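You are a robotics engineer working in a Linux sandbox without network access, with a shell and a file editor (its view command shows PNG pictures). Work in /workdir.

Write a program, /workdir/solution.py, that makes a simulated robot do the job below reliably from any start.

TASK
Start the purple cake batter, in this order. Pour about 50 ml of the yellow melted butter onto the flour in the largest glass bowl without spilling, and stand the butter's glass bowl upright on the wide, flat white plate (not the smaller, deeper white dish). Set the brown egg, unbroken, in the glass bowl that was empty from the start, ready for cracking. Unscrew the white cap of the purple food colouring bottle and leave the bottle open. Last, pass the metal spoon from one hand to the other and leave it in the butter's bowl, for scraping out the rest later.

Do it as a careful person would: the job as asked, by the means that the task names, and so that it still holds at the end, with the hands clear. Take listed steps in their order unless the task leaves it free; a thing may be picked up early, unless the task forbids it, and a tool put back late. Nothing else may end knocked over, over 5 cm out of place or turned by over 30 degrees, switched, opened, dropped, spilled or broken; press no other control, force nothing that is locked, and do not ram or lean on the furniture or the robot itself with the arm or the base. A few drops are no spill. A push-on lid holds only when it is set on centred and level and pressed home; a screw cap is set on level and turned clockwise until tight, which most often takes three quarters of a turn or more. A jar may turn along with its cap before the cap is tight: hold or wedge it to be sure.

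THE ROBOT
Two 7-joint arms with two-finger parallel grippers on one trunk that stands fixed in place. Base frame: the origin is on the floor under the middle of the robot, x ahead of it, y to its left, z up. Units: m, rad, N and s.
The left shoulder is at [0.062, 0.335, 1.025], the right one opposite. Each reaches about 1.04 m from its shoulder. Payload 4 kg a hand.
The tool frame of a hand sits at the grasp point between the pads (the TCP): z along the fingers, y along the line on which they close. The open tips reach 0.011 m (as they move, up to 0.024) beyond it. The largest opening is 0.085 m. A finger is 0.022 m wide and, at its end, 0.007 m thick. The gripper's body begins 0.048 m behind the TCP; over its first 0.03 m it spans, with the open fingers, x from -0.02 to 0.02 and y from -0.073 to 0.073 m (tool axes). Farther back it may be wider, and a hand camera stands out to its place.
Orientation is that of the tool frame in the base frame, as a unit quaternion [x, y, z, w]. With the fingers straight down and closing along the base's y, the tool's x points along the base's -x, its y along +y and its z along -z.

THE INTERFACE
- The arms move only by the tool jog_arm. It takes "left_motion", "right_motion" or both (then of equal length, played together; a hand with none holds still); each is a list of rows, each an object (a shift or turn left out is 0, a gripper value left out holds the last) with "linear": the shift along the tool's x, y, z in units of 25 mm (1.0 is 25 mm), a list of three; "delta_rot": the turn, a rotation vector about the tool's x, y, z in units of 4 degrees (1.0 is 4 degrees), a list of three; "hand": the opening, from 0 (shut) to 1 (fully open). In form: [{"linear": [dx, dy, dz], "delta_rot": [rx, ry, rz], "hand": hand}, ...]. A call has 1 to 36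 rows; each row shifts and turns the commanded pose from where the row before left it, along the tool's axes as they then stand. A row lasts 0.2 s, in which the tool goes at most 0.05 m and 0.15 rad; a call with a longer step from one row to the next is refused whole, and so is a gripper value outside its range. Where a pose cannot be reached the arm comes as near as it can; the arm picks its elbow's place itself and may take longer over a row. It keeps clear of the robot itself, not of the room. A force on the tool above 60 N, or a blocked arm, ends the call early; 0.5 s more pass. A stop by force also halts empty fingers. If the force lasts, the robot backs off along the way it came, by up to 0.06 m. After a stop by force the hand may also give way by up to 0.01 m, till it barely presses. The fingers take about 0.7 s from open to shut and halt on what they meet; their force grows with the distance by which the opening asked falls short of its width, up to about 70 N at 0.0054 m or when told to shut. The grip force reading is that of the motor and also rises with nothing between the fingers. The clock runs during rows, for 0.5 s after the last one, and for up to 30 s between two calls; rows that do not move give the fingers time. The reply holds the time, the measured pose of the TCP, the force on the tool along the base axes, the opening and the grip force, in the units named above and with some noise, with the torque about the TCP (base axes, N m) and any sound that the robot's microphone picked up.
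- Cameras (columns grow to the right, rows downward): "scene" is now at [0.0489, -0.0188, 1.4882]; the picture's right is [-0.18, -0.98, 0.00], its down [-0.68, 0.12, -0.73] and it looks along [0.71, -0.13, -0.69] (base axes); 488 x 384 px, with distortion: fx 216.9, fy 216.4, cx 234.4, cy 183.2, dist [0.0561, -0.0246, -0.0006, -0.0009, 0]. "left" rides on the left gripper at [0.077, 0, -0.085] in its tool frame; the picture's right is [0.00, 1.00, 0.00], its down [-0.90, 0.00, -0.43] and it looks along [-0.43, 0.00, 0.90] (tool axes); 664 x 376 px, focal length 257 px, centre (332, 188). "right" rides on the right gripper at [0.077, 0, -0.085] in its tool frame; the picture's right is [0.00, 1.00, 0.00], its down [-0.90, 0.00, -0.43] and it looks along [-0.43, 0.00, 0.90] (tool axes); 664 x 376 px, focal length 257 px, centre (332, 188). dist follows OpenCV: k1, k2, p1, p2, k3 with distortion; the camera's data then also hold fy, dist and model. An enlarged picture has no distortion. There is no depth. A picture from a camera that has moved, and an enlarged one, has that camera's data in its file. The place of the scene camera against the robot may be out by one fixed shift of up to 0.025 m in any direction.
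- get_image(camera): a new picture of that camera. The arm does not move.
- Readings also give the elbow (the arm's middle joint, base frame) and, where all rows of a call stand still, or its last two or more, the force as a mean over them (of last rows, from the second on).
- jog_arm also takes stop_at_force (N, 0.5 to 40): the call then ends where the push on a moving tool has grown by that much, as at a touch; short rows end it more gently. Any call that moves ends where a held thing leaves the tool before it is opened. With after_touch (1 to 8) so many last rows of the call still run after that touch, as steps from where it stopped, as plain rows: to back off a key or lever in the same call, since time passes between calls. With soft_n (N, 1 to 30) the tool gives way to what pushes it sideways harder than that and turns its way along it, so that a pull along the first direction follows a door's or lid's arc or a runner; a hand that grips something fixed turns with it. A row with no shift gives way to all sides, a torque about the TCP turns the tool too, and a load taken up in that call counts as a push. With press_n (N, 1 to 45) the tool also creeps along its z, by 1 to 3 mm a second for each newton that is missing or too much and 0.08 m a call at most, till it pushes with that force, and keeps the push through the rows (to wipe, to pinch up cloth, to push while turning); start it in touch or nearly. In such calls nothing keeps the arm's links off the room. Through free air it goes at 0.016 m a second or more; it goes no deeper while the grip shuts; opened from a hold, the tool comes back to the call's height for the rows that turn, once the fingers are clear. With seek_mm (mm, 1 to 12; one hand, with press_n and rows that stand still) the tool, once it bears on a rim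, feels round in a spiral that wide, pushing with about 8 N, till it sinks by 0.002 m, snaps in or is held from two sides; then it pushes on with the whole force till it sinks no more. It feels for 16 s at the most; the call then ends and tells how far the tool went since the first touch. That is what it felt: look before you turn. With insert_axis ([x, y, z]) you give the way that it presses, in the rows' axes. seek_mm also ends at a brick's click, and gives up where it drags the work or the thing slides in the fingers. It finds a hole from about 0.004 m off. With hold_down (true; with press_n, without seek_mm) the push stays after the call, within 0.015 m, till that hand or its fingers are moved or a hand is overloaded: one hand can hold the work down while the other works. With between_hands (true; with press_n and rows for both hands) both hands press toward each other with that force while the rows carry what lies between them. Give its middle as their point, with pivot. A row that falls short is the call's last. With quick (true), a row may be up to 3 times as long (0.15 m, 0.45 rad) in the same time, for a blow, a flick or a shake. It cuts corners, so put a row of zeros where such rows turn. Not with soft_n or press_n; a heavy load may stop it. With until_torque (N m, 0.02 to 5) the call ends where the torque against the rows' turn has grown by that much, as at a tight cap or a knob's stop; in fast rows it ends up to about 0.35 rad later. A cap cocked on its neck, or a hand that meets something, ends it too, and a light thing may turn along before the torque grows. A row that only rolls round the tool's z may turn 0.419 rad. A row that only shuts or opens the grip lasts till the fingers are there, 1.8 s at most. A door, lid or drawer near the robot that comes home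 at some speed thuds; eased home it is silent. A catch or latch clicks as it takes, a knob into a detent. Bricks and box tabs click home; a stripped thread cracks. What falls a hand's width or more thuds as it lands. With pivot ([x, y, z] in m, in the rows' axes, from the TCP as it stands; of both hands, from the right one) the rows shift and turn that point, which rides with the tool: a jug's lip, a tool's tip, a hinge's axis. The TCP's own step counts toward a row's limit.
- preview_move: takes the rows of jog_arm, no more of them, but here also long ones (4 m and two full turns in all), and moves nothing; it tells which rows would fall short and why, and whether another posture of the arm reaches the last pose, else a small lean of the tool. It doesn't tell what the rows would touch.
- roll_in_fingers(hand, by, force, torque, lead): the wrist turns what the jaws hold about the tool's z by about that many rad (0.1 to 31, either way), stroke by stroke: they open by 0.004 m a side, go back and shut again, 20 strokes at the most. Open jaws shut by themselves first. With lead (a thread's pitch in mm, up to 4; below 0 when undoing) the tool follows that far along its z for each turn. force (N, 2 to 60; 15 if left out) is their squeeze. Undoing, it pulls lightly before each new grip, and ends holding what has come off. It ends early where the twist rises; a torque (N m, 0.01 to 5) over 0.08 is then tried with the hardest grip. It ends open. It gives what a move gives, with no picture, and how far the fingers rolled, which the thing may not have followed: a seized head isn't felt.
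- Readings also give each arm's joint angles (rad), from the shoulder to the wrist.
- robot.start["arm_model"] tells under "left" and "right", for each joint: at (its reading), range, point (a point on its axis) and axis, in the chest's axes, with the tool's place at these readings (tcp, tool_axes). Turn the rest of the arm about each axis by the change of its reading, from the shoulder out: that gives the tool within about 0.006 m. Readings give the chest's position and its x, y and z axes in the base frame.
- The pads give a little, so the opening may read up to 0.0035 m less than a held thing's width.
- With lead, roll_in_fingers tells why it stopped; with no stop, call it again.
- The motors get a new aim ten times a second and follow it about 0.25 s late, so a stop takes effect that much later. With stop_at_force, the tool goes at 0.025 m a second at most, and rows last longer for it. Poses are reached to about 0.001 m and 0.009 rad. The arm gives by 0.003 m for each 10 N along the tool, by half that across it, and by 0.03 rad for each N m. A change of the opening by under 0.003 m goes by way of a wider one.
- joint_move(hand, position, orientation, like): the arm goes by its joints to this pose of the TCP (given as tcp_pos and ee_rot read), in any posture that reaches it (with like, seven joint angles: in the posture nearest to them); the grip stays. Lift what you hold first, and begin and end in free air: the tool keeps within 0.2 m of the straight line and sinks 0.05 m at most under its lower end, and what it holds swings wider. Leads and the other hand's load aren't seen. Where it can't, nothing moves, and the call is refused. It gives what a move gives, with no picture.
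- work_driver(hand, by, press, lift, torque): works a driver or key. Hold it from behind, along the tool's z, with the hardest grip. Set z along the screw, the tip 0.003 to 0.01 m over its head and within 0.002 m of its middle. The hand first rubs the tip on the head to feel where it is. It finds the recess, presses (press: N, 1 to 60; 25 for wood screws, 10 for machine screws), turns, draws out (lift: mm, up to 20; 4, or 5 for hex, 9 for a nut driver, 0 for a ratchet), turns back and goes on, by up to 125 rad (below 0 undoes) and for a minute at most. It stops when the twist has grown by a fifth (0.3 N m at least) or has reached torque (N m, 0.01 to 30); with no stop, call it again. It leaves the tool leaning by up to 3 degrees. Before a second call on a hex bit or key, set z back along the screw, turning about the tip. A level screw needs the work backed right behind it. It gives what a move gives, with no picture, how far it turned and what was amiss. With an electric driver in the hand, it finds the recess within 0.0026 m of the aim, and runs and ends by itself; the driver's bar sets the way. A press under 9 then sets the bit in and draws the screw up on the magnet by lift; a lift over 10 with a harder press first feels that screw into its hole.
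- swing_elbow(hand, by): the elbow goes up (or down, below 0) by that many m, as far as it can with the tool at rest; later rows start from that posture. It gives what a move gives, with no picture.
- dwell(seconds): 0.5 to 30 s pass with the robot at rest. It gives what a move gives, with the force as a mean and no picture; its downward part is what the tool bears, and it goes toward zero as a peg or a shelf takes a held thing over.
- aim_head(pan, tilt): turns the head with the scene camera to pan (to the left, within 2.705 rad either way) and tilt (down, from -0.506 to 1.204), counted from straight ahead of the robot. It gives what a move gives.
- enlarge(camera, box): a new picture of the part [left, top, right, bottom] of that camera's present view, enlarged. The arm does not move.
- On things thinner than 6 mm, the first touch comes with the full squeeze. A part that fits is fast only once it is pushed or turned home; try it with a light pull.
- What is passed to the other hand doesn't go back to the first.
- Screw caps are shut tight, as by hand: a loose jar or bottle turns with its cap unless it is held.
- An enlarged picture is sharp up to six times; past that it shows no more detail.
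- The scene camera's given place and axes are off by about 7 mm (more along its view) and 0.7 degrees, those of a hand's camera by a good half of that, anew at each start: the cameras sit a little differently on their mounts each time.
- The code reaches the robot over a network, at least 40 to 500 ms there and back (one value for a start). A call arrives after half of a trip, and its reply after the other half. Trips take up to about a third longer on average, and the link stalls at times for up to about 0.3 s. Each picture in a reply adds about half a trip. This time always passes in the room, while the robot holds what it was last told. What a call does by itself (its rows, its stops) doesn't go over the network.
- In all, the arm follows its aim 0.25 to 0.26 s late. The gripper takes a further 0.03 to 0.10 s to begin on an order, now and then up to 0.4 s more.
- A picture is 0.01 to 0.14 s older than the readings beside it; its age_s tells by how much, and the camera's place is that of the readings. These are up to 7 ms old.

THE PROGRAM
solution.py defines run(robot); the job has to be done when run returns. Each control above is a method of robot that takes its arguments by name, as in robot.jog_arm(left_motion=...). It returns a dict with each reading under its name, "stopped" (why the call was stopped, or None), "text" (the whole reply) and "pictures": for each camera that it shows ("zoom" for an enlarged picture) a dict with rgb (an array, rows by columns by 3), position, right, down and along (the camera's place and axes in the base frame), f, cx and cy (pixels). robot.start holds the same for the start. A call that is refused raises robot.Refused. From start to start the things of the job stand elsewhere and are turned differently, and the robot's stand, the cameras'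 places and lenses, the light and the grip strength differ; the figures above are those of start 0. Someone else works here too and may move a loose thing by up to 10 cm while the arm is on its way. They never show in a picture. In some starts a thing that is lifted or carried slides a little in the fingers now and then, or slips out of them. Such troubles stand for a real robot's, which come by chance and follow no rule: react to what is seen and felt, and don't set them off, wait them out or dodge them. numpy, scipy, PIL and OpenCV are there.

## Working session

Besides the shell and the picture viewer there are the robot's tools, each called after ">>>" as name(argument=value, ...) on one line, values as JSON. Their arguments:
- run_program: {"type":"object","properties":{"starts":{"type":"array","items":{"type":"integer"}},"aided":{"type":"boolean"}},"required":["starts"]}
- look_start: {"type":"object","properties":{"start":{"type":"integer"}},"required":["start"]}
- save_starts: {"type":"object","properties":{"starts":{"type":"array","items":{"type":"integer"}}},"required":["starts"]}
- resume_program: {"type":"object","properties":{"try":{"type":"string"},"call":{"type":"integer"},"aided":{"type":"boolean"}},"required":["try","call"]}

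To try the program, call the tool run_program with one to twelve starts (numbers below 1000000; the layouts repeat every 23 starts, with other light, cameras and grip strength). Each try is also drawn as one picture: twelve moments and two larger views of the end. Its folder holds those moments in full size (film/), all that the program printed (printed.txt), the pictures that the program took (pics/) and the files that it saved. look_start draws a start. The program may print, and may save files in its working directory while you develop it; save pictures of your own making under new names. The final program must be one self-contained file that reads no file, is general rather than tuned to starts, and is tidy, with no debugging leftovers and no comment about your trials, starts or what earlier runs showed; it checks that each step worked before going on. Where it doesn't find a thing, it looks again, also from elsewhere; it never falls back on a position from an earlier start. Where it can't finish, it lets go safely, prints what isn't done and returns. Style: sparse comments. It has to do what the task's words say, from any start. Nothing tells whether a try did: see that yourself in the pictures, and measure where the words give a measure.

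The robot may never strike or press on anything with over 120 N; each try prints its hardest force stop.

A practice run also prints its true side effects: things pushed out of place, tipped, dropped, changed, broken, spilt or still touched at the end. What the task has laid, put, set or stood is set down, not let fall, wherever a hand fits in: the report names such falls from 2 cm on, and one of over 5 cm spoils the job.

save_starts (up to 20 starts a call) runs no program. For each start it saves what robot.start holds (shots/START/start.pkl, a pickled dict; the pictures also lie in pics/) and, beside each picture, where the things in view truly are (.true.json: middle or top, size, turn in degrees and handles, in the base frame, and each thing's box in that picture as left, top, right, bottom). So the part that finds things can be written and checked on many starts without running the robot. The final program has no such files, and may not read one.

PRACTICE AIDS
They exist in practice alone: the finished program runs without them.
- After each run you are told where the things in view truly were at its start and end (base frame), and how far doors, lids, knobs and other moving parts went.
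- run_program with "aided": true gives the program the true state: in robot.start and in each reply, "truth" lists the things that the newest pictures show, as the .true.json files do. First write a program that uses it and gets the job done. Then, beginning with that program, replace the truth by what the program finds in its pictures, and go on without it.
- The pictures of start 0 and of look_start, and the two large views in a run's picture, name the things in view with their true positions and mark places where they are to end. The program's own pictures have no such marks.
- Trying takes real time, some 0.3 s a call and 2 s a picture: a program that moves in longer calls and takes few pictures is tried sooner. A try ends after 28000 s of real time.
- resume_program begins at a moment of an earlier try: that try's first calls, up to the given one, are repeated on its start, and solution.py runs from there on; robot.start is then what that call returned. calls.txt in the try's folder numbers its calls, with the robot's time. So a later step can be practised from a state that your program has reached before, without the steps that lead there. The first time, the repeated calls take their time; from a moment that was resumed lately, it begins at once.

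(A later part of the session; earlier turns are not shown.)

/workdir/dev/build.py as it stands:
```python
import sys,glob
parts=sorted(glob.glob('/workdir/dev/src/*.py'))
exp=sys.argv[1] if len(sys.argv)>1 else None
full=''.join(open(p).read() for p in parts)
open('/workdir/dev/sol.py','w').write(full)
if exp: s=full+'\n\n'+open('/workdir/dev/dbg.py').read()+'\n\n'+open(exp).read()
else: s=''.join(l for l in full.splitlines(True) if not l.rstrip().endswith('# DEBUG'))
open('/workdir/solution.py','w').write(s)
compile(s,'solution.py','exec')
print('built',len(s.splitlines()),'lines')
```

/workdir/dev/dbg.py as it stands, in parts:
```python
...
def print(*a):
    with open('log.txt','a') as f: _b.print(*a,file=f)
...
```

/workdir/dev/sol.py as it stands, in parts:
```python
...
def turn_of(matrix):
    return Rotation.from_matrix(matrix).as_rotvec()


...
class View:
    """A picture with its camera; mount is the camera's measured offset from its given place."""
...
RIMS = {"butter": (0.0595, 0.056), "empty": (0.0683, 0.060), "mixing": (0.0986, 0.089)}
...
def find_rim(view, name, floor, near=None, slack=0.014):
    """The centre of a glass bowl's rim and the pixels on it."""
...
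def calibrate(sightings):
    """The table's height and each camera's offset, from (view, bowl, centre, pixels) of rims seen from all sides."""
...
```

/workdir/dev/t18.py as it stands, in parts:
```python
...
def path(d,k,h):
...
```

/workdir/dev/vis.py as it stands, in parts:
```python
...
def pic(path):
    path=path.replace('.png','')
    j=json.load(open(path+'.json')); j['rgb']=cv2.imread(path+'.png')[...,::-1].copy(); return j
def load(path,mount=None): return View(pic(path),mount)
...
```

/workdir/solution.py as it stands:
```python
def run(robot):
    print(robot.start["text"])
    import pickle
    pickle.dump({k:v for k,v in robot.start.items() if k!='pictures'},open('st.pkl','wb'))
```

```bash
cd /workdir; grep -n "open_bottle" -A40 runs/019_start15/log.txt | cut -c1-260 | head -60
```

```text
82:=== open_bottle t=224.2 call 97 03:46:32
83-  t=224.2 pic98 note bottle scene True at [0.5782 0.1148 0.8954] yaw 0 tilt 0.0 ERR [ 2.2  0.8 -2.6] true [0.576, 0.114, 0.898] yaw -113.0 tilt 0
84-[99 grip] t=226.6 right p=[0.4006, -0.6801, 1.1453] q=[-1.255, 0.335, -0.576, 1.211, 0.087, 1.447, 0.422] F=[-0.9, -0.1, 0.9] T=[-0.01, -0.02, -0.03] open=0.0697 gf=0.0 stop=None
85-  t=226.6 pic100 note bottle scene True at [0.5781 0.115  0.8954] yaw 0 tilt 0.0 ERR [ 2.1  1.  -2.6] true [0.576, 0.114, 0.898] yaw -113.0 tilt 0
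86-PLAN right 24 24 0.76 1
87-  t=233.7 pic102 note bottle right True at [0.5755 0.1174 0.8954] yaw 0 tilt 0.0 ERR [-0.5  3.4 -2.6] true [0.576, 0.114, 0.898] yaw -113.0 tilt 0
88-TAKE bottle 0.1 True 0.0035 0.0
89-  t=236.4 pic104 note bottle right True at [0.5754 0.1166 0.8954] yaw 0 tilt 0.0 ERR [-0.6  2.6 -2.6] true [0.576, 0.114, 0.898] yaw -113.0 tilt 0
90-TAKE bottle 0.06 True 0.0008 0.0
91-[106 jog] t=242.8 right p=[0.578, 0.1065, 0.9008] q=[-0.232, 1.471, -1.148, 1.264, -0.311, 0.764, 1.88] F=[0.0, 0.8, -0.3] T=[0.02, 0.01, 0.02] open=0.0697 gf=0.0 stop=None
92-  t=242.8 pic107 note bottle right True at [0.5752 0.1166 0.8954] yaw 0 tilt 0.0 ERR [-0.8  2.6 -2.6] true [0.576, 0.114, 0.898] yaw -113.0 tilt 0
93-[108 grip] t=245.5 right p=[0.5777, 0.1066, 0.9008] q=[-0.234, 1.471, -1.148, 1.264, -0.311, 0.764, 1.88] F=[0.2, -0.2, 0.0] T=[0.0, 0.0, -0.02] open=0.0325 gf=55.7 stop=None
94-[109 grip] t=247.2 left p=[0.3999, 0.6798, 1.1467] q=[-0.913, 0.281, -0.047, 1.229, -0.11, 1.447, 0.571] F=[0.9, -0.2, 0.3] T=[0.05, -0.01, 0.01] open=0.0399 gf=0.0 stop=None
95-PLAN left 12 12 -1.58 3
96-[111 jog] t=255.8 left p=[0.5777, 0.1152, 0.9562] q=[0.079, 0.75, -0.641, 1.182, 0.431, 1.339, 1.583] F=[-0.2, 0.1, -0.5] T=[0.0, 0.01, -0.01] open=0.0399 gf=0.0 stop=None
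97-[112 grip] t=257.5 left p=[0.5776, 0.1154, 0.9561] q=[0.079, 0.749, -0.639, 1.183, 0.429, 1.337, 1.574] F=[-0.5, 0.4, 0.8] T=[0.01, 0.01, 0.01] open=0.0235 gf=55.9 stop=None
98-[114 grip] t=263.9 left p=[0.5749, 0.1157, 0.9571] q=[0.262, 0.674, -0.246, 1.204, 0.155, 1.283, 0.021] F=[-0.8, -0.2, -0.8] T=[-0.03, -0.03, -0.03] open=0.0384 gf=0.1 stop=None
99-[116 grip] t=269.5 left p=[0.5772, 0.1172, 0.9552] q=[0.073, 0.747, -0.644, 1.196, 0.435, 1.328, 1.578] F=[1.9, -2.3, -0.2] T=[-0.07, -0.06, -0.02] open=0.0237 gf=55.8 stop=None
100-[118 jog] t=276.2 left p=[0.5747, 0.117, 0.9596] q=[0.276, 0.672, -0.22, 1.192, 0.141, 1.297, 0.03] F=[-0.3, -1.9, -2.1] T=[-0.02, -0.12, 0.02] open=0.0237 gf=56.0 stop=stopped in row 6 (left hand): the force on the tool changed by as much as was asked; th
101-[119 grip] t=277.7 left p=[0.5759, 0.117, 0.9596] q=[0.276, 0.675, -0.22, 1.189, 0.141, 1.3, 0.031] F=[0.0, -0.1, 0.6] T=[0.0, 0.03, 0.0] open=0.0381 gf=0.0 stop=None
102-[121 grip] t=283.3 left p=[0.5754, 0.1165, 0.9572] q=[0.084, 0.737, -0.623, 1.197, 0.419, 1.328, 1.581] F=[1.8, -0.9, -0.6] T=[-0.01, -0.03, 0.0] open=0.0234 gf=55.5 stop=None
103-[123 jog] t=290.0 left p=[0.5747, 0.117, 0.9684] q=[0.288, 0.66, -0.201, 1.185, 0.129, 1.311, 0.038] F=[2.6, -2.1, -0.8] T=[-0.01, -0.04, 0.01] open=0.0234 gf=56.3 stop=None
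104-=== lay_cap t=291.7 call 124 03:48:34
105-PLAN left 32 8 3.84 3
106-PUT cap 0.0006883016744638388 0.0020007547602216547
107-[126 jog] t=297.7 left p=[0.5058, 0.2384, 0.8834] q=[0.068, 0.534, -0.188, 1.717, 0.117, 0.901, 0.216] F=[0.3, 0.7, -0.3] T=[0.01, 0.02, 0.01] open=0.0234 gf=56.2 stop=None
108-[127 jog] t=300.4 left p=[0.507, 0.2391, 0.8741] q=[0.068, 0.55, -0.187, 1.728, 0.12, 0.876, 0.215] F=[0.0, -0.2, 0.7] T=[0.01, -0.01, 0.0] open=0.0234 gf=55.6 stop=stopped in row 7 (left hand): the force on the tool changed by as much as was asked; the co
109-TOUCH True 0.0021871865949237845 stopped in row 7 (left hand): the force on the tool changed by as much as was asked; the commanded pose now lies on the row's line, as far along as the tool got
110-[128 grip] t=301.8 left p=[0.507, 0.2392, 0.8741] q=[0.068, 0.55, -0.187, 1.728, 0.12, 0.876, 0.215] F=[-0.7, 0.7, 0.6] T=[0.01, 0.02, -0.01] open=0.0449 gf=0.0 stop=None
111-PLAN left 1 1 0.08 3
112-[131 grip] t=310.4 right p=[0.5781, 0.1078, 0.9043] q=[-0.23, 1.466, -1.15, 1.262, -0.312, 0.764, 1.874] F=[-0.5, 0.5, -1.0] T=[0.0, 0.0, 0.0] open=0.0705 gf=0.1 stop=None
113-PLAN right 1 1 0.05 3
114-  t=319.1 pic134 note bottle scene True at [0.5764 0.1155 0.8954] yaw 0 tilt 0.0 ERR [-0.6  0.5 -2.6] true [0.577, 0.115, 0.898] yaw -113.0 tilt 0
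115-=== pass_spoon t=319.1 call 135 03:49:08
116-[136 grip] t=322.2 left p=[0.399, 0.6796, 1.1479] q=[-0.71, 0.279, 0.239, 1.23, -0.188, 1.464, 0.641] F=[-0.1, 0.4, 0.3] T=[-0.02, 0.01, 0.0] open=0.0348 gf=0.0 stop=None
117-  t=322.2 pic137 note spoon scene True at [ 0.542  -0.0575  0.8564] yaw -94 tilt 0.0 ERR [ 1.  -2.5 -2.6] true [0.541, -0.055, 0.859] yaw -96.0 tilt 0
118-PLAN left 12 5 0.0 1
119-  t=329.6 pic140 note spoon left True at [ 0.5397 -0.0566  0.8564] yaw -96 tilt 0.0 ERR [-1.3 -1.6 -2.6] true [0.541, -0.055, 0.859] yaw -96.0 tilt 0
120-TAKE spoon 0.12 True 0.0026 0.022
121-  t=332.8 pic142 note spoon left True at [ 0.5398 -0.0568  0.8564] yaw -95 tilt 0.0 ERR [-1.2 -1.8 -2.6] true [0.541, -0.055, 0.859] yaw -96.0 tilt 0
122-TAKE spoon 0.06 True 0.0002 0.002
```

```bash
cd /workdir/dev; cat src/c_view.py
```

```text
# ---------------------------------------------------------------- pictures

class View:
    """A picture with its camera; mount is the camera's measured offset from its given place."""

    def __init__(self, picture, mount=None, name=None, spheres=()):
        self.picture, self.name = picture, name
        self.rgb = np.asarray(picture["rgb"], np.float32)
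        self.given = Pose(np.array(picture["position"]), axes(picture["along"], np.array(picture["right"])))
        self.mount = mount or Pose(np.zeros(3), np.eye(3))
        self.focal = np.array([picture["f"], picture.get("fy", picture["f"])])
        self.centre = np.array([picture["cx"], picture["cy"]]) - 0.5
        self.dist = np.array(picture.get("dist", np.zeros(5)))
        self.size = np.array(self.rgb.shape[1::-1])
        self.spheres = spheres

    @property
    def camera(self):
        return self.given @ self.mount

    def project(self, points):
        local = self.camera.inverse().apply(points)
        depth = np.maximum(local[..., 2], 1e-3)
        x, y = np.clip(local[..., 0] / depth, -3, 3), np.clip(local[..., 1] / depth, -3, 3)
        k1, k2, p1, p2, k3 = self.dist
        rr = np.minimum(x * x + y * y, 3.0)
        gain = 1 + rr * (k1 + rr * (k2 + rr * k3))
        bent = [x * gain + 2 * p1 * x * y + p2 * (rr + 2 * x * x), y * gain + p1 * (rr + 2 * y * y) + 2 * p2 * x * y]
        return np.stack(bent, -1) * self.focal + self.centre

    def rays(self, pixels):
        flat = (np.reshape(pixels, (-1, 2)) - self.centre) / self.focal
        if self.dist.any():
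            flat = cv2.undistortPoints(flat[:, None], np.eye(3), self.dist).reshape(-1, 2)
        rays = np.column_stack([flat, np.ones(len(flat))]) @ self.camera.R.T
        return rays / np.linalg.norm(rays, axis=1, keepdims=True)

    def on_plane(self, pixels, point, normal=Z):
        rays, eye = self.rays(pixels), self.camera.p
        return eye + rays * (((point - eye) @ normal) / (rays @ normal))[:, None]

    def pixel_size(self, point):
        return max(float((point - self.camera.p) @ self.camera.R[:, 2]), 0.02) / self.focal[0]

    @staticmethod
    def read(image, pixels):
        grid = np.asarray(pixels, np.float32)
        grid = grid.reshape(-1, *grid.shape[-2:])
        values = cv2.remap(image, grid[..., 0], grid[..., 1], cv2.INTER_LINEAR, borderMode=cv2.BORDER_REPLICATE)
        return values.reshape(pixels.shape[:-1] + image.shape[2:])

    @cached_property
    def unhidden(self):
        """1 where the robot itself is not in the way."""
        mask = np.ones(self.rgb.shape[:2], np.float32)
        for *centre, radius in self.spheres:
            ray = np.array(centre) - self.camera.p
            if ray @ self.camera.R[:, 2] > 1.3 * radius and norm(ray) > 0.045:
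                outline = self.project(circle(np.array(centre), radius, ray, 16))
                cv2.fillConvexPoly(mask, outline.round().astype(np.int32), 0)
        mask[[0, -1]] = mask[:, [0, -1]] = 0
        return mask

    def shows(self, pixels):
        return self.read(self.unhidden, pixels) > 0.99

    @cached_property
    def smooth(self):
        return np.moveaxis(cv2.GaussianBlur(self.rgb, (0, 0), 0.7), 2, 0)

    @cached_property
    def table_colour(self):
        r, g, b = self.smooth
        table = (r > g) & (g - b > 0.22 * r) & (r - g < 1.2 * (g - b)) & (r > 50)
        return np.median(self.smooth[:, table], 1) if table.sum() > 200 else np.array([220.0, 170, 70])

    @cached_property
    def plain(self):
        """0 on the yellow table, 1 on white, metal and purple."""
        (_, g, b), (tr, tg, tb) = self.smooth, self.table_colour
        return 1 - np.clip((g - b) / (self.smooth.max(0) + 8) / ((tg - tb) / (tr + 8)), 0, 1.2)

    @cached_property
    def red(self):
        """0 on the table and on grey, above it on the egg, below it on butter."""
        (r, g, b), (tr, tg, tb) = self.smooth, self.table_colour
        return ((r - g) - (tr - tg) / (tg - tb) * (g - b)) / (self.smooth.max(0) + 20)

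    @cached_property
    def purple(self):
        r, g, b = self.smooth
        return (b > 1.3 * g + 10) & (r > 1.15 * g + 4) & (r < 1.35 * b)


def circle(centre, radius, normal=Z, count=120):
    frame = axes(normal, X if abs(unit(normal)[0]) < 0.9 else Y)
    angles = np.arange(count) * 2 * np.pi / count
    return centre + radius * (np.outer(np.cos(angles), frame[:, 0]) + np.outer(np.sin(angles), frame[:, 1]))


def lathe(profile, count=40):
    """Points of a solid of revolution from (height, radius) pairs."""
    return np.vstack([circle(height * Z, radius, count=count) for height, radius in profile])


def hull(pixels):
    return pixels[cv2.convexHull(pixels.astype(np.float32), returnPoints=False)[:, 0]]


def area(polygon):
    following = np.roll(polygon, -1, 0)
    return 0.5 * np.sum(polygon[:, 0] * following[:, 1] - polygon[:, 1] * following[:, 0])


def spaced(polygon, count):
    closed = np.vstack([polygon, polygon[:1]])
    marks = np.concatenate([[0], np.cumsum(np.linalg.norm(np.diff(closed, axis=0), axis=1))])
    at = np.arange(count) / count * marks[-1]
    return np.column_stack([np.interp(at, marks, closed[:, 0]), np.interp(at, marks, closed[:, 1])])


def outward(outline):
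    along = np.roll(outline, -1, 0) - np.roll(outline, 1, 0)
    normals = np.column_stack([along[:, 1], -along[:, 0]]) * np.sign(area(outline))
    return normals / (np.linalg.norm(normals, axis=1, keepdims=True) + 1e-9)


def distance_outside(pixels, polygon):
    """Signed distance of pixels from a polygon."""
    sides = np.roll(polygon, -1, 0) - polygon
    offsets = pixels[:, None] - polygon
    share = np.clip(np.sum(offsets * sides, 2) / (np.sum(sides * sides, 1) + 1e-12), 0, 1)
    distances = np.linalg.norm(offsets - share[..., None] * sides, axis=2)
    rows, nearest = np.arange(len(pixels)), distances.argmin(1)
    side = offsets[rows, nearest, 0] * sides[nearest, 1] - offsets[rows, nearest, 1] * sides[nearest, 0]
    return distances[rows, nearest] * np.sign(side * area(polygon))


def peaks(response, offsets):
    """Place and height of each row's highest value, between samples."""
    rows = np.arange(len(response))
    k = np.clip(np.argmax(response, 1), 1, response.shape[1] - 2)
    a, b, c = response[rows, k - 1], response[rows, k], response[rows, k + 1]
    shift = np.clip(0.5 * (a - c) / np.minimum(a - 2 * b + c, -1e-9), -1, 1)
    return offsets[k] + shift * (offsets[1] - offsets[0]), np.where((b >= a) & (b >= c), b, 0)


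def profiles(view, image, outline, reach, width):
    """The image across an outline, in steps of a third of the width (pixels)."""
    normals = outward(outline)
    offsets = np.arange(-reach - 4 * width, reach + 4 * width, width / 3)
    across = view.read(image, outline[:, None] + offsets[:, None] * normals[:, None])
    return ndimage.gaussian_filter1d(across, 2.2, axis=1), offsets, normals


def rim_points(view, centre, radius, normal, reach):
    """Pixels on the dark line of a glass rim, within reach (m) of the given circle."""
    scale = view.pixel_size(centre)
    outline = view.project(circle(centre, radius, normal))
    across, offsets, normals = profiles(view, view.rgb[..., 0], outline, reach / scale, max(0.0013 / scale, 0.9))
    before, after = np.roll(across, 8, 1), np.roll(across, -8, 1)
    sides = np.minimum(before, after)
    depth = np.where(sides > across, (0.5 * (before + after) - across) / (sides + 25), 0)
    found, strength = peaks(depth[:, 10:-10], offsets[10:-10])
    pixels = outline + found[:, None] * normals
    return pixels[(strength > 0.05) & view.shows(pixels)]


def circle_misses(view, pixels, centre, radius, normal=Z):
    """How far, in m, the rays through these pixels pass by a circle."""
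    normal = unit(normal)
    spokes = view.on_plane(pixels, centre, normal) - centre
    lengths = np.linalg.norm(spokes, axis=1)
    across = np.cross(view.rays(pixels), np.cross(normal, spokes))
    across /= np.linalg.norm(across, axis=1, keepdims=True)
    return (lengths - radius) * np.abs(np.sum(across * spokes, 1)) / lengths


def fit_rim(view, rim, x, reaches):
    """Fits rim(x) -> (centre, radius, normal) to a dark rim; returns x and the pixels that agree."""
    x = np.array(x, float)
    tolerance = max(0.0009, 0.7 * view.pixel_size(rim(x)[0]))
    for reach in reaches:
        pixels = rim_points(view, *rim(x), reach)
        if len(pixels) < 20:
            return x, pixels[:0]
        fit = least_squares(lambda v: circle_misses(view, pixels, *rim(v)), x, loss="cauchy",
                            f_scale=max(reach / 8, tolerance / 2), max_nfev=30)
        x = fit.x
    return x, pixels[np.abs(fit.fun) < tolerance]


def edge_points(view, image, floor, outline, reach, width, wanted=True):
    """Pixels within reach of an outline where the image falls off outward."""
    across, offsets, normals = profiles(view, image, outline, reach, width)
    fall = np.roll(across, 4, 1) - np.roll(across, -4, 1)
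    shift, strength = peaks(fall[:, 10:-10], offsets[10:-10])
    return (outline + shift[:, None] * normals)[wanted & view.shows(outline) & (strength > floor)]


def fit_outline(view, image, floor, outlines, x, place, reaches):
    """Fits outlines(x) -> polygons to where the image falls off; returns x and the share that agrees."""
    x, scale = np.array(x, float), view.pixel_size(place)
    tolerance = max(0.001, 0.8 * scale)
    for reach in reaches:
        polygons, edges, sought = outlines(x), [], 0
        for polygon in polygons:
            outline = spaced(polygon, 100 // len(polygons))
            free = np.min([distance_outside(outline, other) for other in polygons], 0) > -1.5
            edges.append(edge_points(view, image, floor, outline, reach / scale, max(0.0006 / scale, 1), free))
            sought += np.sum(free & view.shows(outline))
        pixels = np.vstack(edges)
        if len(pixels) < 15:
            return x, 0.0
        fit = least_squares(lambda v: np.min([distance_outside(pixels, polygon) for polygon in outlines(v)], 0) * scale,
                            x, loss="cauchy", f_scale=max(reach / 5, tolerance / 2), x_scale="jac", max_nfev=15)
        x = fit.x
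    return x, np.sum(np.abs(fit.fun) < tolerance) / max(sought, 50)


class Plan:
    """A view laid flat on a level plane."""
    CELL = 0.002

    def __init__(self, view, height, near, span):
        xs, ys = (np.arange(c - s, c + s, self.CELL) for c, s in zip(near, np.broadcast_to(span, 2)))
        self.points = np.stack([*np.meshgrid(xs, ys, indexing="ij"), np.full((len(xs), len(ys)), height)], -1)
        self.view, self.pixels = view, view.project(self.points)
        self.seen = view.shows(self.pixels).astype(np.float32)

    def read(self, image):
        return self.view.read(image, self.pixels)

    def mean(self, flat, inner, outer, least=0.55):
        """The mean over a ring about each point; nan where too little of the ring is seen."""
        size = int(outer / self.CELL) + 1
        radii = np.hypot(*np.mgrid[-size:size + 1, -size:size + 1]) * self.CELL
        ring = ((radii >= inner) & (radii <= outer)).astype(np.float32)
        total, weight = (cv2.filter2D(a, -1, ring / ring.sum(), borderType=cv2.BORDER_CONSTANT)
                         for a in (flat * self.seen, self.seen))
        return np.where(weight > least, total / np.maximum(weight, least), np.nan)

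    def best(self, score, count, floor):
        score = np.nan_to_num(score, nan=-9)
        rows, columns = np.nonzero((score == ndimage.maximum_filter(score, 15)) & (score > floor))
        order = np.argsort(-score[rows, columns])[:count]
        return self.points[rows[order], columns[order]]
```

```bash
cd /workdir/dev; cat src/d_things.py; cat replay.py; ls ../runs/017_start15/pics | head -60
```

```text
# ---------------------------------------------------------------- the things

TABLE_HEIGHT = 0.85
WORKTOP = (np.array([0.62, 0.0]), np.array([0.45, 0.8]))
RIMS = {"butter": (0.0595, 0.056), "empty": (0.0683, 0.060), "mixing": (0.0986, 0.089)}
BOWL_FLOOR = 0.004
# Inside the butter's bowl: depth under the rim, and radius there.
DEPTHS, RADII = np.array([[0, 58], [12, 55.5], [24, 52], [35, 46.9], [43, 41], [49, 33], [52, 22]]).T / 1000
PLATE_RADIUS, PLATE_HEIGHT, PLATE_FLOOR = 0.099, 0.019, 0.007
EGG_WIDTH, EGG_LENGTH = 0.043, 0.057
EGG = lathe([(t * EGG_LENGTH / 2 + 0.002, EGG_WIDTH / 2 * np.sqrt(1 - t * t) * (0.995 - 0.11 * t))
             for t in np.sin(np.linspace(-1.5, 1.5, 17))], 28)
BOTTLE = lathe([(0.001, 0.015), (0.004, 0.0165), (0.066, 0.0165), (0.073, 0.0145), (0.079, 0.011)])
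OVER_LABEL = lathe([(0.044, 0.0165), (0.054, 0.0165), (0.064, 0.0165), (0.074, 0.014)], 24)
CAP_FOOT, CAP_HEIGHT, CAP_RADIUS = 0.083, 0.016, 0.012
CAP = lathe([(0, CAP_RADIUS), (CAP_HEIGHT - 0.001, CAP_RADIUS), (CAP_HEIGHT, CAP_RADIUS - 0.001)])
# Along the spoon, half its width there, and the height of its edge as it lies.
SPOON_SIDE = np.array([[-94.5, 2, 2], [-90, 5.3, 2.5], [-60, 5.5, 6], [-20, 4, 10], [15, 3, 15], [27, 3.5, 15],
                       [33, 7, 12], [40, 14, 11.5], [50, 18, 11], [60, 19.5, 11], [70, 18, 11], [80, 14.5, 11],
                       [90, 8, 11], [94.5, 3, 11]]) / 1000
SPOON = np.vstack([SPOON_SIDE, SPOON_SIDE[::-1] * [1, -1, 1]])
SPOON_SCOOP = 0.062


def spoon_edge(along):
    return np.column_stack([along] + [np.interp(along, SPOON_SIDE[:, 0], SPOON_SIDE[:, k]) for k in (1, 2)])


def ring(height, radius, size):
    points = circle(height * Z, radius, count=int(5 * radius / size) + 1)
    return np.column_stack([points, np.full(len(points), size)])


def bowl_spheres(radius, height):
    return np.vstack([ring(height - 0.005, radius - 0.003, 0.007), ring(0.6 * height, 0.93 * radius - 0.01, 0.013),
                      ring(0.3 * height, 0.78 * radius - 0.011, 0.014), ring(0.013, 0.3 * radius, 0.014)])


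SOLIDS = {
    **{name: bowl_spheres(*rim) for name, rim in RIMS.items()},
    "plate": np.vstack([ring(0.008, 0.091, 0.012), ring(-0.013, 0.066, 0.024), ring(-0.02, 0.028, 0.03)]),
    "egg": beads(-0.004 * Z, 0.009 * Z, 0.023, 2),
    "bottle": beads(0.014 * Z, 0.085 * Z, 0.018, 7),
    "cap": beads(0.008 * Z, 0.008 * Z, 0.014, 1),
    "spoon": np.array([[x, 0, z - 0.002, max(y, 0.007)] for x, y, z in spoon_edge(np.linspace(-0.09, 0.085, 18))]),
}


def region(near, span):
    return WORKTOP if near is None else (near[:2], span)


def within(point, near):
    centre, span = region(near, 0.2)
    return bool(np.all(np.abs(point[:2] - centre) < span))


def best_of(found, least):
    """The (score, pose) with the highest score, if that is high enough."""
    return max((f for f in found if f[0] > least), key=lambda f: f[0], default=None)


def seen_values(view, image, points):
    pixels = view.project(points)
    return view.read(image, pixels)[view.shows(pixels)]


def looks_like(view, name, rim, expected):
    """Whether the table shows through the glass, and the butter where it should."""
    radius, height = RIMS[name]
    if name == "mixing":
        points = circle(rim, 0.88 * radius)
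    else:
        points = np.vstack([circle(rim - (height - 0.012) * Z, r, count=30) for r in (0.01, 0.02, 0.03)])
    red, plain = seen_values(view, view.red, points), seen_values(view, view.plain, points)
    if len(red) < 15:
        return expected and name != "mixing"
    return np.percentile(plain, 30) < 0.6 or name == "butter" and np.percentile(red, 25) < -0.04


def find_rim(view, name, floor, near=None, slack=0.014):
    """The centre of a glass bowl's rim and the pixels on it."""
    radius, height = RIMS[name]
    dark = view.smooth[0]
    width = 2 * int(min(0.003 / view.pixel_size(at_height(region(near, 0)[0], floor)), 15) + 1.5) + 1
    bright = cv2.morphologyEx(dark, cv2.MORPH_CLOSE, np.ones((width, width), np.uint8))
    lines = np.minimum((bright - dark) / (bright + 25), 0.2)
    found = []
    for level in floor + height + np.linspace(-0.7 * slack, 0.7 * slack, 3):
        plan = Plan(view, level, *region(near, radius + 0.16))
        flat = plan.read(lines)
        on_rim = plan.mean(flat, radius - 0.0025, radius + 0.0025, 0.4)
        score = on_rim - plan.mean(flat, radius + 0.007, radius + 0.011, 0.3)
        for guess in plan.best(score, 3, 0.01):
            centre, pixels = fit_rim(view, lambda x: (x, radius, Z), guess, (0.008, 0.004, 0.003))
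            level_fits = abs(centre[2] - floor - height) < slack + 0.004
            if len(pixels) > 50 and level_fits and looks_like(view, name, centre, near is not None):
                found.append((centre, pixels))
    return max(found, key=lambda f: len(f[1]), default=None)


def find_bowl(view, name, floor_at, near):
    """The pose of an upright bowl's foot; floor_at tells the height that it stands on at a place."""
    radius, height = RIMS[name]
    found = find_rim(view, name, floor_at(region(near, 0)[0]), near)
    if found is None:
        return None
    centre, pixels = found
    floor = floor_at(centre)
    fit = least_squares(lambda x: circle_misses(view, pixels, at_height(x, floor + height), radius), centre[:2])
    return len(pixels), upright(fit.x, floor)


def find_plate(view, table, near):
    plan = Plan(view, table + PLATE_HEIGHT, *region(near, 0.28))
    flat = plan.read(view.plain)
    white = flat * (plan.read(view.smooth[1]) > 0.55 * view.table_colour[1]) * (np.abs(plan.read(view.red)) < 0.16)
    score = plan.mean(white, 0.075, 0.094, 0.4) - plan.mean(flat, 0.105, 0.115, 0.35)
    found = []
    for guess in plan.best(score, 3, 0.3):
        def edge(x, by=0.0):
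            return view.project(circle(at_height(x, guess[2]), PLATE_RADIUS + by, count=60))

        x, support = fit_outline(view, view.plain, 0.15, lambda x: [edge(x)], guess[:2], guess, (0.01, 0.005))
        inner, outer = edge(x, -0.005), edge(x, 0.005)
        seen = view.shows(inner) & view.shows(outer)
        falls = np.sum((view.read(view.plain, inner) - view.read(view.plain, outer) > 0.25) & seen)
        if falls > 0.6 * max(seen.sum(), 24):
            found.append((falls / len(inner) + support, upright(x, table)))
    return best_of(found, 0.75)


def blobs(mask, least):
    count, _, stats, centres = cv2.connectedComponentsWithStats(mask.astype(np.uint8))
    return [(centres[k], stats[k, cv2.CC_STAT_AREA]) for k in range(1, count) if stats[k, cv2.CC_STAT_AREA] >= least]


def egg_pose(x, floor):
    """An egg that stands (x, y) or lies (x, y, heading)."""
    if len(x) == 2:
        return upright(x, floor + EGG_LENGTH / 2 - 0.002)
    return Pose(at_height(x, floor + EGG_WIDTH / 2), axes(heading(x[2]), Z))


def find_egg(view, floor_at, near):
    brown = (view.red > 0.13) & (view.smooth[2] < 1.1 * view.smooth[1]) & (view.smooth[0] > 45)
    found = []
    for pixel, size in blobs(ndimage.binary_opening(brown, iterations=2), 40):
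        guess = view.on_plane(pixel, (floor_at(WORKTOP[0]) + 0.025) * Z)[0]
        if not (within(guess, near) and 0.3 < size / abs(area(hull(view.project(EGG + guess)))) < 1.7):
            continue
        floor = floor_at(guess)
        stood = near is None or near[2] > floor + 0.024
        doubt = 0.08 if angle_between(view.camera.p - guess, Z) < deg(24) else 0.3
        for start in [guess[:2]] + [[*guess[:2], a] for a in np.arange(4) * np.pi / 2]:
            x, support = fit_outline(view, np.minimum(view.red, 0.3), 0.04,
                                     lambda x: [hull(view.project(egg_pose(x, floor).apply(EGG)))],
                                     start, guess, (0.008, 0.004, 0.003))
            as_before = (len(x) == 2) == stood
            found.append((support + doubt * (as_before and support > 0.55), egg_pose(x, floor)))
            if as_before and support > 0.85:
                break
    return best_of(found, 0.55)


def find_bottle(view, table, near, capped):
    """The pose of the purple bottle's foot."""
    parts = [BOTTLE, CAP + CAP_FOOT * Z] if capped else [BOTTLE]
    mask = ndimage.binary_opening(view.purple)
    darkness = np.clip(1 - view.smooth[1] / view.table_colour[1], 0, 1).astype(np.float32)
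    purple = darkness * ndimage.binary_dilation(mask, iterations=4)
    standing_out = 0.6 * view.plain + 0.4 * purple
    shifts = np.column_stack([np.mgrid[-0.036:0.037:0.003, -0.036:0.037:0.003].reshape(2, -1).T, np.zeros(25 * 25)])

    def covered(image, feet, points):
        pixels = view.project(feet[:, None] + points * [0.85, 0.85, 1])
        return np.mean(np.where(view.shows(pixels), view.read(image, pixels), 0.45), 1)

    found = []
    for pixel, size in blobs(mask, 25):
        guess = view.on_plane(pixel, (table + 0.058) * Z)[0]
        if not (within(guess, near) and 1.2e-4 < size * view.pixel_size(guess) ** 2 < 5e-3):
            continue
        feet = at_height(guess, table) + shifts
        facing = OVER_LABEL[OVER_LABEL[:, :2] @ (view.camera.p - guess)[:2] > 0]
        foot = feet[np.argmax(covered(purple, feet, facing) + covered(standing_out, feet, np.vstack(parts)[::3]))]
        x, support = fit_outline(view, standing_out, 0.1,
                                 lambda x: [hull(view.project(part + at_height(x, table))) for part in parts],
                                 foot[:2], guess, (0.005, 0.003, 0.002))
        found.append((support, upright(x, table)))
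    return best_of(found, 0.35)


def whiteness(view, foot):
    """How much of a cap standing on this point shows white."""
    colours = seen_values(view, view.rgb, foot + CAP * [0.5, 0.5, 0.6] + 0.004 * Z)
    white = (colours.min(1) > 0.72 * colours[:, ::2].max(1)) & (colours[:, 1] > 0.45 * view.table_colour[1])
    return white.mean() if len(white) > 20 else np.nan


def find_spoon(view, table, near):
    """The pose of the lying spoon: its middle on the table, x toward its scoop."""
    plan = Plan(view, table + 0.011, *region(near, 0.26))
    flat = plan.read(view.plain)
    angles = np.arange(180) * 2 * np.pi / 180
    turns = np.array([turn(a * Z) for a in angles])
    line = spoon_edge(np.linspace(-0.085, 0.015, 20)) * [1, 0, 1] - [SPOON_SCOOP, 0, 0.011]
    guesses = []
    for scoop in plan.best(plan.mean(flat, 0, 0.014) - plan.mean(flat, 0.036, 0.044, 0.4), 10, 0.15):
        pixels = [view.project(scoop + np.einsum("aij,nj->ani", turns, line + side * Y)) for side in (0, -0.011, 0.011)]
        middle, left, right = (view.read(view.plain, p) for p in pixels)
        score = np.mean(np.clip(middle - np.maximum(left, right), 0, 0.5) * view.shows(pixels[0]), 1)
        angle = angles[score.argmax()]
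        guesses.append((score.max(), [*(scoop - SPOON_SCOOP * heading(angle))[:2], angle]))
    found = []
    for score, guess in sorted(guesses, key=lambda g: -g[0])[:3]:
        if score > 0.06:
            x, support = fit_outline(view, view.plain, 0.1,
                                     lambda x: [view.project(upright(x, table, x[2]).apply(SPOON))],
                                     guess, at_height(guess, table), (0.005, 0.004, 0.003))
            found.append((support, upright(x, table, x[2])))
    return best_of(found, 0.5)


def match_spoon(view, guess, frame, spans):
    """The spoon near a guess, shifted along the frame's x and z and turned about its y by up to these spans."""
    edge = spoon_edge(np.linspace(-0.088, 0.09, 30))
    inner, outer = (np.vstack([edge + by * Y, (edge + by * Y) * [1, -1, 1]]) for by in (-0.0022, 0.0022))
    points = (frame.inverse() @ guess).apply(np.vstack([inner, outer]))
    coarse, fine = (0.003, 0.003, 0.03), (0.001, 0.001, 0.008)
    best = np.zeros(3)
    for reach, step in ((spans, coarse), (coarse, fine)):
        xs, zs, angles = (b + np.arange(-r, r + s / 2, s) for b, r, s in zip(best, reach, step))
        shifts = np.array([[x, 0, z] for x in xs for z in zs])
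        score = -1.0
        for angle in angles:
            pixels = view.project(frame.apply(points @ turn(angle * Y).T + shifts[:, None]))
            inside, outside = np.split(view.read(view.rgb, pixels), 2, 1)
            seen = np.logical_and(*np.split(view.shows(pixels), 2, 1))
            contrast = np.minimum(np.abs(inside - outside).max(-1) / (0.25 * view.table_colour[0]), 1)
            scores = (np.sum(contrast * seen, 1) + 0.3 * 10) / (seen.sum(1) + 10)
            if scores.max() > score:
                score, best = scores.max(), np.array([*shifts[scores.argmax(), ::2], angle])
    change = Pose(best[0] * X + best[1] * Z, turn(best[2] * Y))
    return best_of([(score, frame @ change @ frame.inverse() @ guess)], 0.55)


def match_bowl(view, guess):
    """The butter's bowl near a guess, at any tilt; the farther from it, the better it has to fit."""
    radius, height = RIMS["butter"]

    def top(x):
        return guess @ Pose(height * Z + x[:3], turn([x[3], x[4], 0]))

    def rim(x):
        return top(x).p, radius, top(x).R[:, 2]

    unmoved = np.zeros(5)
    fits = [fit_rim(view, rim, unmoved, (*first, 0.003, 0.002)) for first in ([0.005], [0.02, 0.012, 0.006])]
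    pixels = rim_points(view, *rim(unmoved), 0.002)
    if len(pixels):
        fits.append((unmoved, pixels[np.abs(circle_misses(view, pixels, *rim(unmoved))) < 0.0009]))
    return best_of([(len(pixels) - min(1500 * norm(x[:3]), 12), top(x) @ Pose(-height * Z, np.eye(3)))
                    for x, pixels in fits if len(pixels) > 40], 0)


def gauge_butter(view, bowl):
    """The ml of butter in its level bowl, from the width of the surface; None where that does not show."""
    rim = bowl.apply(RIMS["butter"][1] * Z)

    def surface(x, wider=0.0):
        return rim + x * [1, 1, -1], np.interp(x[2], DEPTHS, RADII) + wider

    def contrast(x):
        inner, outer = (view.project(circle(*surface(x, wider))) for wider in (-0.0012, 0.0012))
        return np.mean(np.clip(view.read(view.red, outer) - view.read(view.red, inner), 0, 0.08) * view.shows(outer))

    x = max(np.outer(np.arange(0.02, DEPTHS[-1], 0.0003), Z), key=contrast)
    scale = view.pixel_size(surface(x)[0])
    for reach in (0.004, 0.002):
        outline = view.project(circle(*surface(x)))
        pixels = edge_points(view, -view.red, 0.025, outline, reach / scale, max(0.0004 / scale, 1))
        if len(pixels) < 30:
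            return None
        fit = least_squares(lambda v: circle_misses(view, pixels, *surface(v)), x, loss="cauchy", f_scale=reach / 8)
        x = fit.x
    return butter_under(x[2]) if np.sum(np.abs(fit.fun) < 0.0005) > 30 else None


def butter_under(depth, tilt=0.0):
    """The ml that the bowl holds up to a surface that lies this far under its lip, at this tilt."""
    depths = np.linspace(0, DEPTHS[-1], 400)
    radii = np.interp(depths, DEPTHS, RADII)
    reach = np.clip((RADII[0] - (depths * np.cos(tilt) - depth) / max(np.sin(tilt), 1e-9)) / radii, -1, 1)
    return float(np.mean(radii ** 2 * (np.arccos(reach) - reach * np.sqrt(1 - reach ** 2))) * DEPTHS[-1] * 1e6)


def tilt_that_leaves(ml):
    tilts = deg(np.arange(80, 5, -1.0))
    return float(np.interp(ml, [butter_under(0, tilt) for tilt in tilts], tilts))


def calibrate(sightings):
    """The table's height and each camera's offset, from (view, bowl, centre, pixels) of rims seen from all sides."""
    cameras = sorted({view.name for view, *_ in sightings})
    bowls = sorted({bowl for _, bowl, *_ in sightings})
    places = [np.mean([c[:2] for _, b, c, _ in sightings if b == bowl], 0) for bowl in bowls]
    spread = np.concatenate([[0.02] * 3 + [0.012] * 3 if c == "scene" else [0.004] * 3 + [0.007] * 3 for c in cameras])

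    def unpack(x):
        mounts = {c: Pose(m[:3], turn(m[3:])) for c, m in zip(cameras, x[1:1 + len(spread)].reshape(-1, 6))}
        return x[0], mounts, dict(zip(bowls, x[1 + len(spread):].reshape(-1, 2)))

    def misses(x):
        height, mounts, centres = unpack(x)
        found = []
        for view, bowl, _, pixels in sightings:
            view.mount = mounts[view.name]
            radius, rise = RIMS[bowl]
            found.append(circle_misses(view, pixels[::2], at_height(centres[bowl], height + rise), radius) / 0.0006)
        return np.concatenate(found + [x[1:1 + len(spread)] / spread, [(height - TABLE_HEIGHT) / 0.001]])

    start = np.concatenate([[TABLE_HEIGHT], 0 * spread, *places])
    return unpack(least_squares(misses, start, loss="soft_l1", x_scale="jac", max_nfev=60).x)[:2]
# recorded runs: pictures with the robot's state at that moment
from vis import *
import pickle
class Dummy:
    class Refused(Exception): pass
    def __init__(self,start): self.start=start
START=pickle.load(open('/workdir/shots/0/start.pkl','rb'))
def calls(run):
    f=open(run+'/calls.pkl','rb')
    while True:
        try: yield pickle.load(f)
        except EOFError: return
def shots(run):
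    """(file, camera, rig, truth so far) for each picture taken"""
    rig=Rig(Dummy(START)); T={}
    files=[f for f in sorted(glob.glob(run+'/pics/*.png')) if not os.path.basename(f).startswith('000_')]
    k=0
    for n,a,r in calls(run):
        rig.state.update(r)
        for t in r.get('truth',[]): T[t['name']]=t
        if n in('get_image','enlarge'):
            if k<len(files): yield files[k],a['camera'],rig,dict(T)
            k+=1
def masked(f,cam,rig,mount=None,extra=()):
    b=Bench(rig)
    return View(pic(f),mount,cam,np.vstack([b.arm(h) for h in HANDS]+list(extra)))
def tint(v,s=1):
    im=canvas(v,s); m=cv2.resize(v.unhidden,None,fx=s,fy=s)<0.5
    cs,_=cv2.findContours(m.astype('uint8'),cv2.RETR_LIST,cv2.CHAIN_APPROX_NONE); cv2.drawContours(im,cs,-1,(0,0,255),1); return im
N={'butter':'glass butter bowl','empty':'spare glass bowl','mixing':'large glass mixing bowl','plate':'side plate','egg':'egg','bottle':'food colouring bottle','spoon':'spoon','cap':'bottle cap'}
if __name__=='__main__':
    ims=[tint(masked(f,cam,rig)) for f,cam,rig,T in shots('../runs/008_start3')]
    ims.append(next(tint(masked(f,cam,rig)) for f,cam,rig,T in shots('../runs/008_start1')))
    montage(ims[:12],'m.png',3,600)
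000_left.json
000_left.png
000_right.json
000_right.png
000_scene.json
000_scene.png
008_scene.json
008_scene.png
009_zoom.json
009_zoom.png
010_zoom.json
010_zoom.png
011_zoom.json
011_zoom.png
014_left.json
014_left.png
017_left.json
017_left.png
020_left.json
020_left.png
024_right.json
024_right.png
027_right.json
027_right.png
030_right.json
030_right.png
033_zoom.json
033_zoom.png
034_zoom.json
034_zoom.png
035_zoom.json
035_zoom.png
038_zoom.json
038_zoom.png
042_right.json
042_right.png
044_right.json
044_right.png
048_right.json
048_right.png
051_right.json
051_right.png
053_right.json
053_right.png
056_right.json
056_right.png
057_zoom.json
057_zoom.png
058_zoom.json
058_zoom.png
061_right.json
061_right.png
062_zoom.json
062_zoom.png
070_right.json
070_right.png
073_right.json
073_right.png
074_zoom.json
074_zoom.png
```

```bash
cd /workdir/dev; python3 build.py >/dev/null; cat vis.py; cat > t20.py <<'E'
from replay import *
import sys
np.set_printoptions(precision=4,suppress=True,linewidth=200)
def redo(run,verbose=True):
    files=[f for f in sorted(glob.glob(run+'/pics/*.png')) if not os.path.basename(f).startswith('000_')]
    zs=[f for f in files if 'zoom' in f][:6]; hs=[f for f in files if f.endswith(('left.png','right.png'))][:6]
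    def rims(views, slack, near=None):
        found = [(view, name, find_rim(view, name, 0.85, near and near[name], slack)) for view in views for name in near or RIMS]
        return [(view, name, *rim) for view, name, rim in found if rim]
    def places(sightings):
        return {name: centre for _, name, centre, _ in sorted(sightings, key=lambda s: len(s[3]))}
    before=places(rims([View(pic(f),None,'scene') for f in zs[:3]],0.04))
    S=[]
    for f in hs: S+=rims([View(pic(f),None,'left' if 'left' in f else 'right')],0.016,before)
    S+=rims([View(pic(f),None,'scene') for f in zs[3:]],0.04)
    table,mounts=calibrate(S)
    if verbose:
        print(before)
        for v,n,c,p in S: print(v.name,n,c,len(p))
    print(run,'table',round(table,4),{k:(m.p,turn_of(m.R)) for k,m in mounts.items()})
if __name__=='__main__':
    for r in sys.argv[1:]: redo(r)
E
python3 t20.py ../runs/017_start15 ../runs/019_start15; python3 -c "
import pickle;print(pickle.load(open('../runs/019_start15/state_pour_butter.pkl','rb'))['mounts'])"
```

```text
from sol import *
import json,glob,os
from mont import montage
np.set_printoptions(precision=4, suppress=True, linewidth=200)
def pic(path):
    path=path.replace('.png','')
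    j=json.load(open(path+'.json')); j['rgb']=cv2.imread(path+'.png')[...,::-1].copy(); return j
def load(path,mount=None): return View(pic(path),mount)
def canvas(v,s=1): return cv2.resize(np.ascontiguousarray(v.rgb[...,::-1]).astype('uint8'),None,fx=s,fy=s,interpolation=cv2.INTER_CUBIC)
def dots(im,px,c=(0,0,255),s=1,r=1):
    for u in np.reshape(px,(-1,2)):
        if np.all(np.isfinite(u)) and np.abs(u).max()<1e4: cv2.circle(im,tuple(int(round(a)) for a in ((u+0.5)*s-0.5)),r,c,-1)
    return im
{'mixing': array([ 0.8545, -0.0003,  0.9567]), 'empty': array([0.6933, 0.1829, 0.9331]), 'butter': array([ 0.8056, -0.2051,  0.9211])}
left empty [0.6972 0.1867 0.9144] 120
left empty [0.6928 0.1836 0.9139] 118
left mixing [0.8496 0.0046 0.9425] 86
right mixing [0.8488 0.0004 0.9367] 94
right empty [0.6936 0.1849 0.9062] 118
right butter [ 0.7982 -0.2045  0.9039] 120
right mixing [0.8488 0.0015 0.9402] 88
right butter [ 0.7989 -0.2029  0.9058] 120
right butter [ 0.7992 -0.2042  0.9063] 120
scene empty [0.6933 0.1829 0.9331] 119
scene butter [ 0.8053 -0.205   0.9212] 120
scene empty [0.6934 0.183  0.9329] 118
scene mixing [ 0.8543 -0.0003  0.9568] 72
scene butter [ 0.8055 -0.2051  0.9211] 120
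../runs/017_start15 table 0.8422 {'left': (array([-0.002 , -0.0008,  0.0132]), array([ 0.0029,  0.0061, -0.0085])), 'right': (array([ 0.002 , -0.0019,  0.0079]), array([ 0.0087, -0.0078, -0.0003])), 'scene': (array([-0.0158,  0.0159,  0.0204]), array([-0.0012,  0.0151, -0.0005]))}
{'mixing': array([ 0.8544, -0.0003,  0.9568]), 'empty': array([0.6932, 0.1828, 0.9332]), 'butter': array([ 0.8053, -0.2051,  0.9213])}
left empty [0.6974 0.1866 0.9144] 120
left empty [0.6927 0.1836 0.9137] 119
left mixing [0.8498 0.0046 0.9427] 80
left empty [0.6949 0.19   0.9139] 120
right mixing [0.8488 0.0005 0.9369] 96
right empty [0.6936 0.185  0.9063] 118
right butter [ 0.7983 -0.2044  0.9039] 120
right mixing [0.8484 0.0019 0.9397] 92
right butter [ 0.7985 -0.2028  0.9055] 120
right butter [ 0.7988 -0.2044  0.9063] 120
scene empty [0.6932 0.1828 0.9333] 120
scene butter [ 0.8055 -0.2051  0.9212] 120
scene empty [0.6935 0.183  0.9329] 117
scene mixing [ 0.8547 -0.0003  0.9566] 72
scene butter [ 0.8053 -0.2051  0.9214] 120
../runs/019_start15 table 0.8473 {'left': (array([-0.001 , -0.0006,  0.008 ]), array([-0.003 ,  0.0034, -0.0029])), 'right': (array([ 0.002 , -0.0006,  0.0027]), array([ 0.0051, -0.0077, -0.0003])), 'scene': (array([-0.0159,  0.0145,  0.0147]), array([-0.0013,  0.0156, -0.0005]))}
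{'left': ([-0.0010257331302708983, -0.0005598015753582382, 0.0077994527198302875], [[0.9999904674543151, 0.002718010739874067, 0.0034172237442679997], [-0.0027285289200777905, 0.9999915432419173, 0.00307710490249175], [-0.00340883124146076, -0.0030863995636613325, 0.9999894269477556]]), 'right': ([0.0019618441465575395, -0.0009037850633816602, 0.0023862933662955345], [[0.9999709342335711, -5.206214576492713e-05, -0.007624170615359643], [2.4388752705703123e-05, 0.9999934121737509, -0.0036297402506820457], [0.007624309360714355, 0.003629448805487997, 0.9999643478685329]]), 'scene': ([-0.015986322983639237, 0.014358451786885947, 0.014470678008395839], [[0.9998763966079663, 0.00040608141984610567, 0.015717080013450714], [-0.00042819718471707297, 0.9999989230280589, 0.0014037770098444572], [-0.01571649303883524, -0.0014103335076581151, 0.9998754936520633]])}
```

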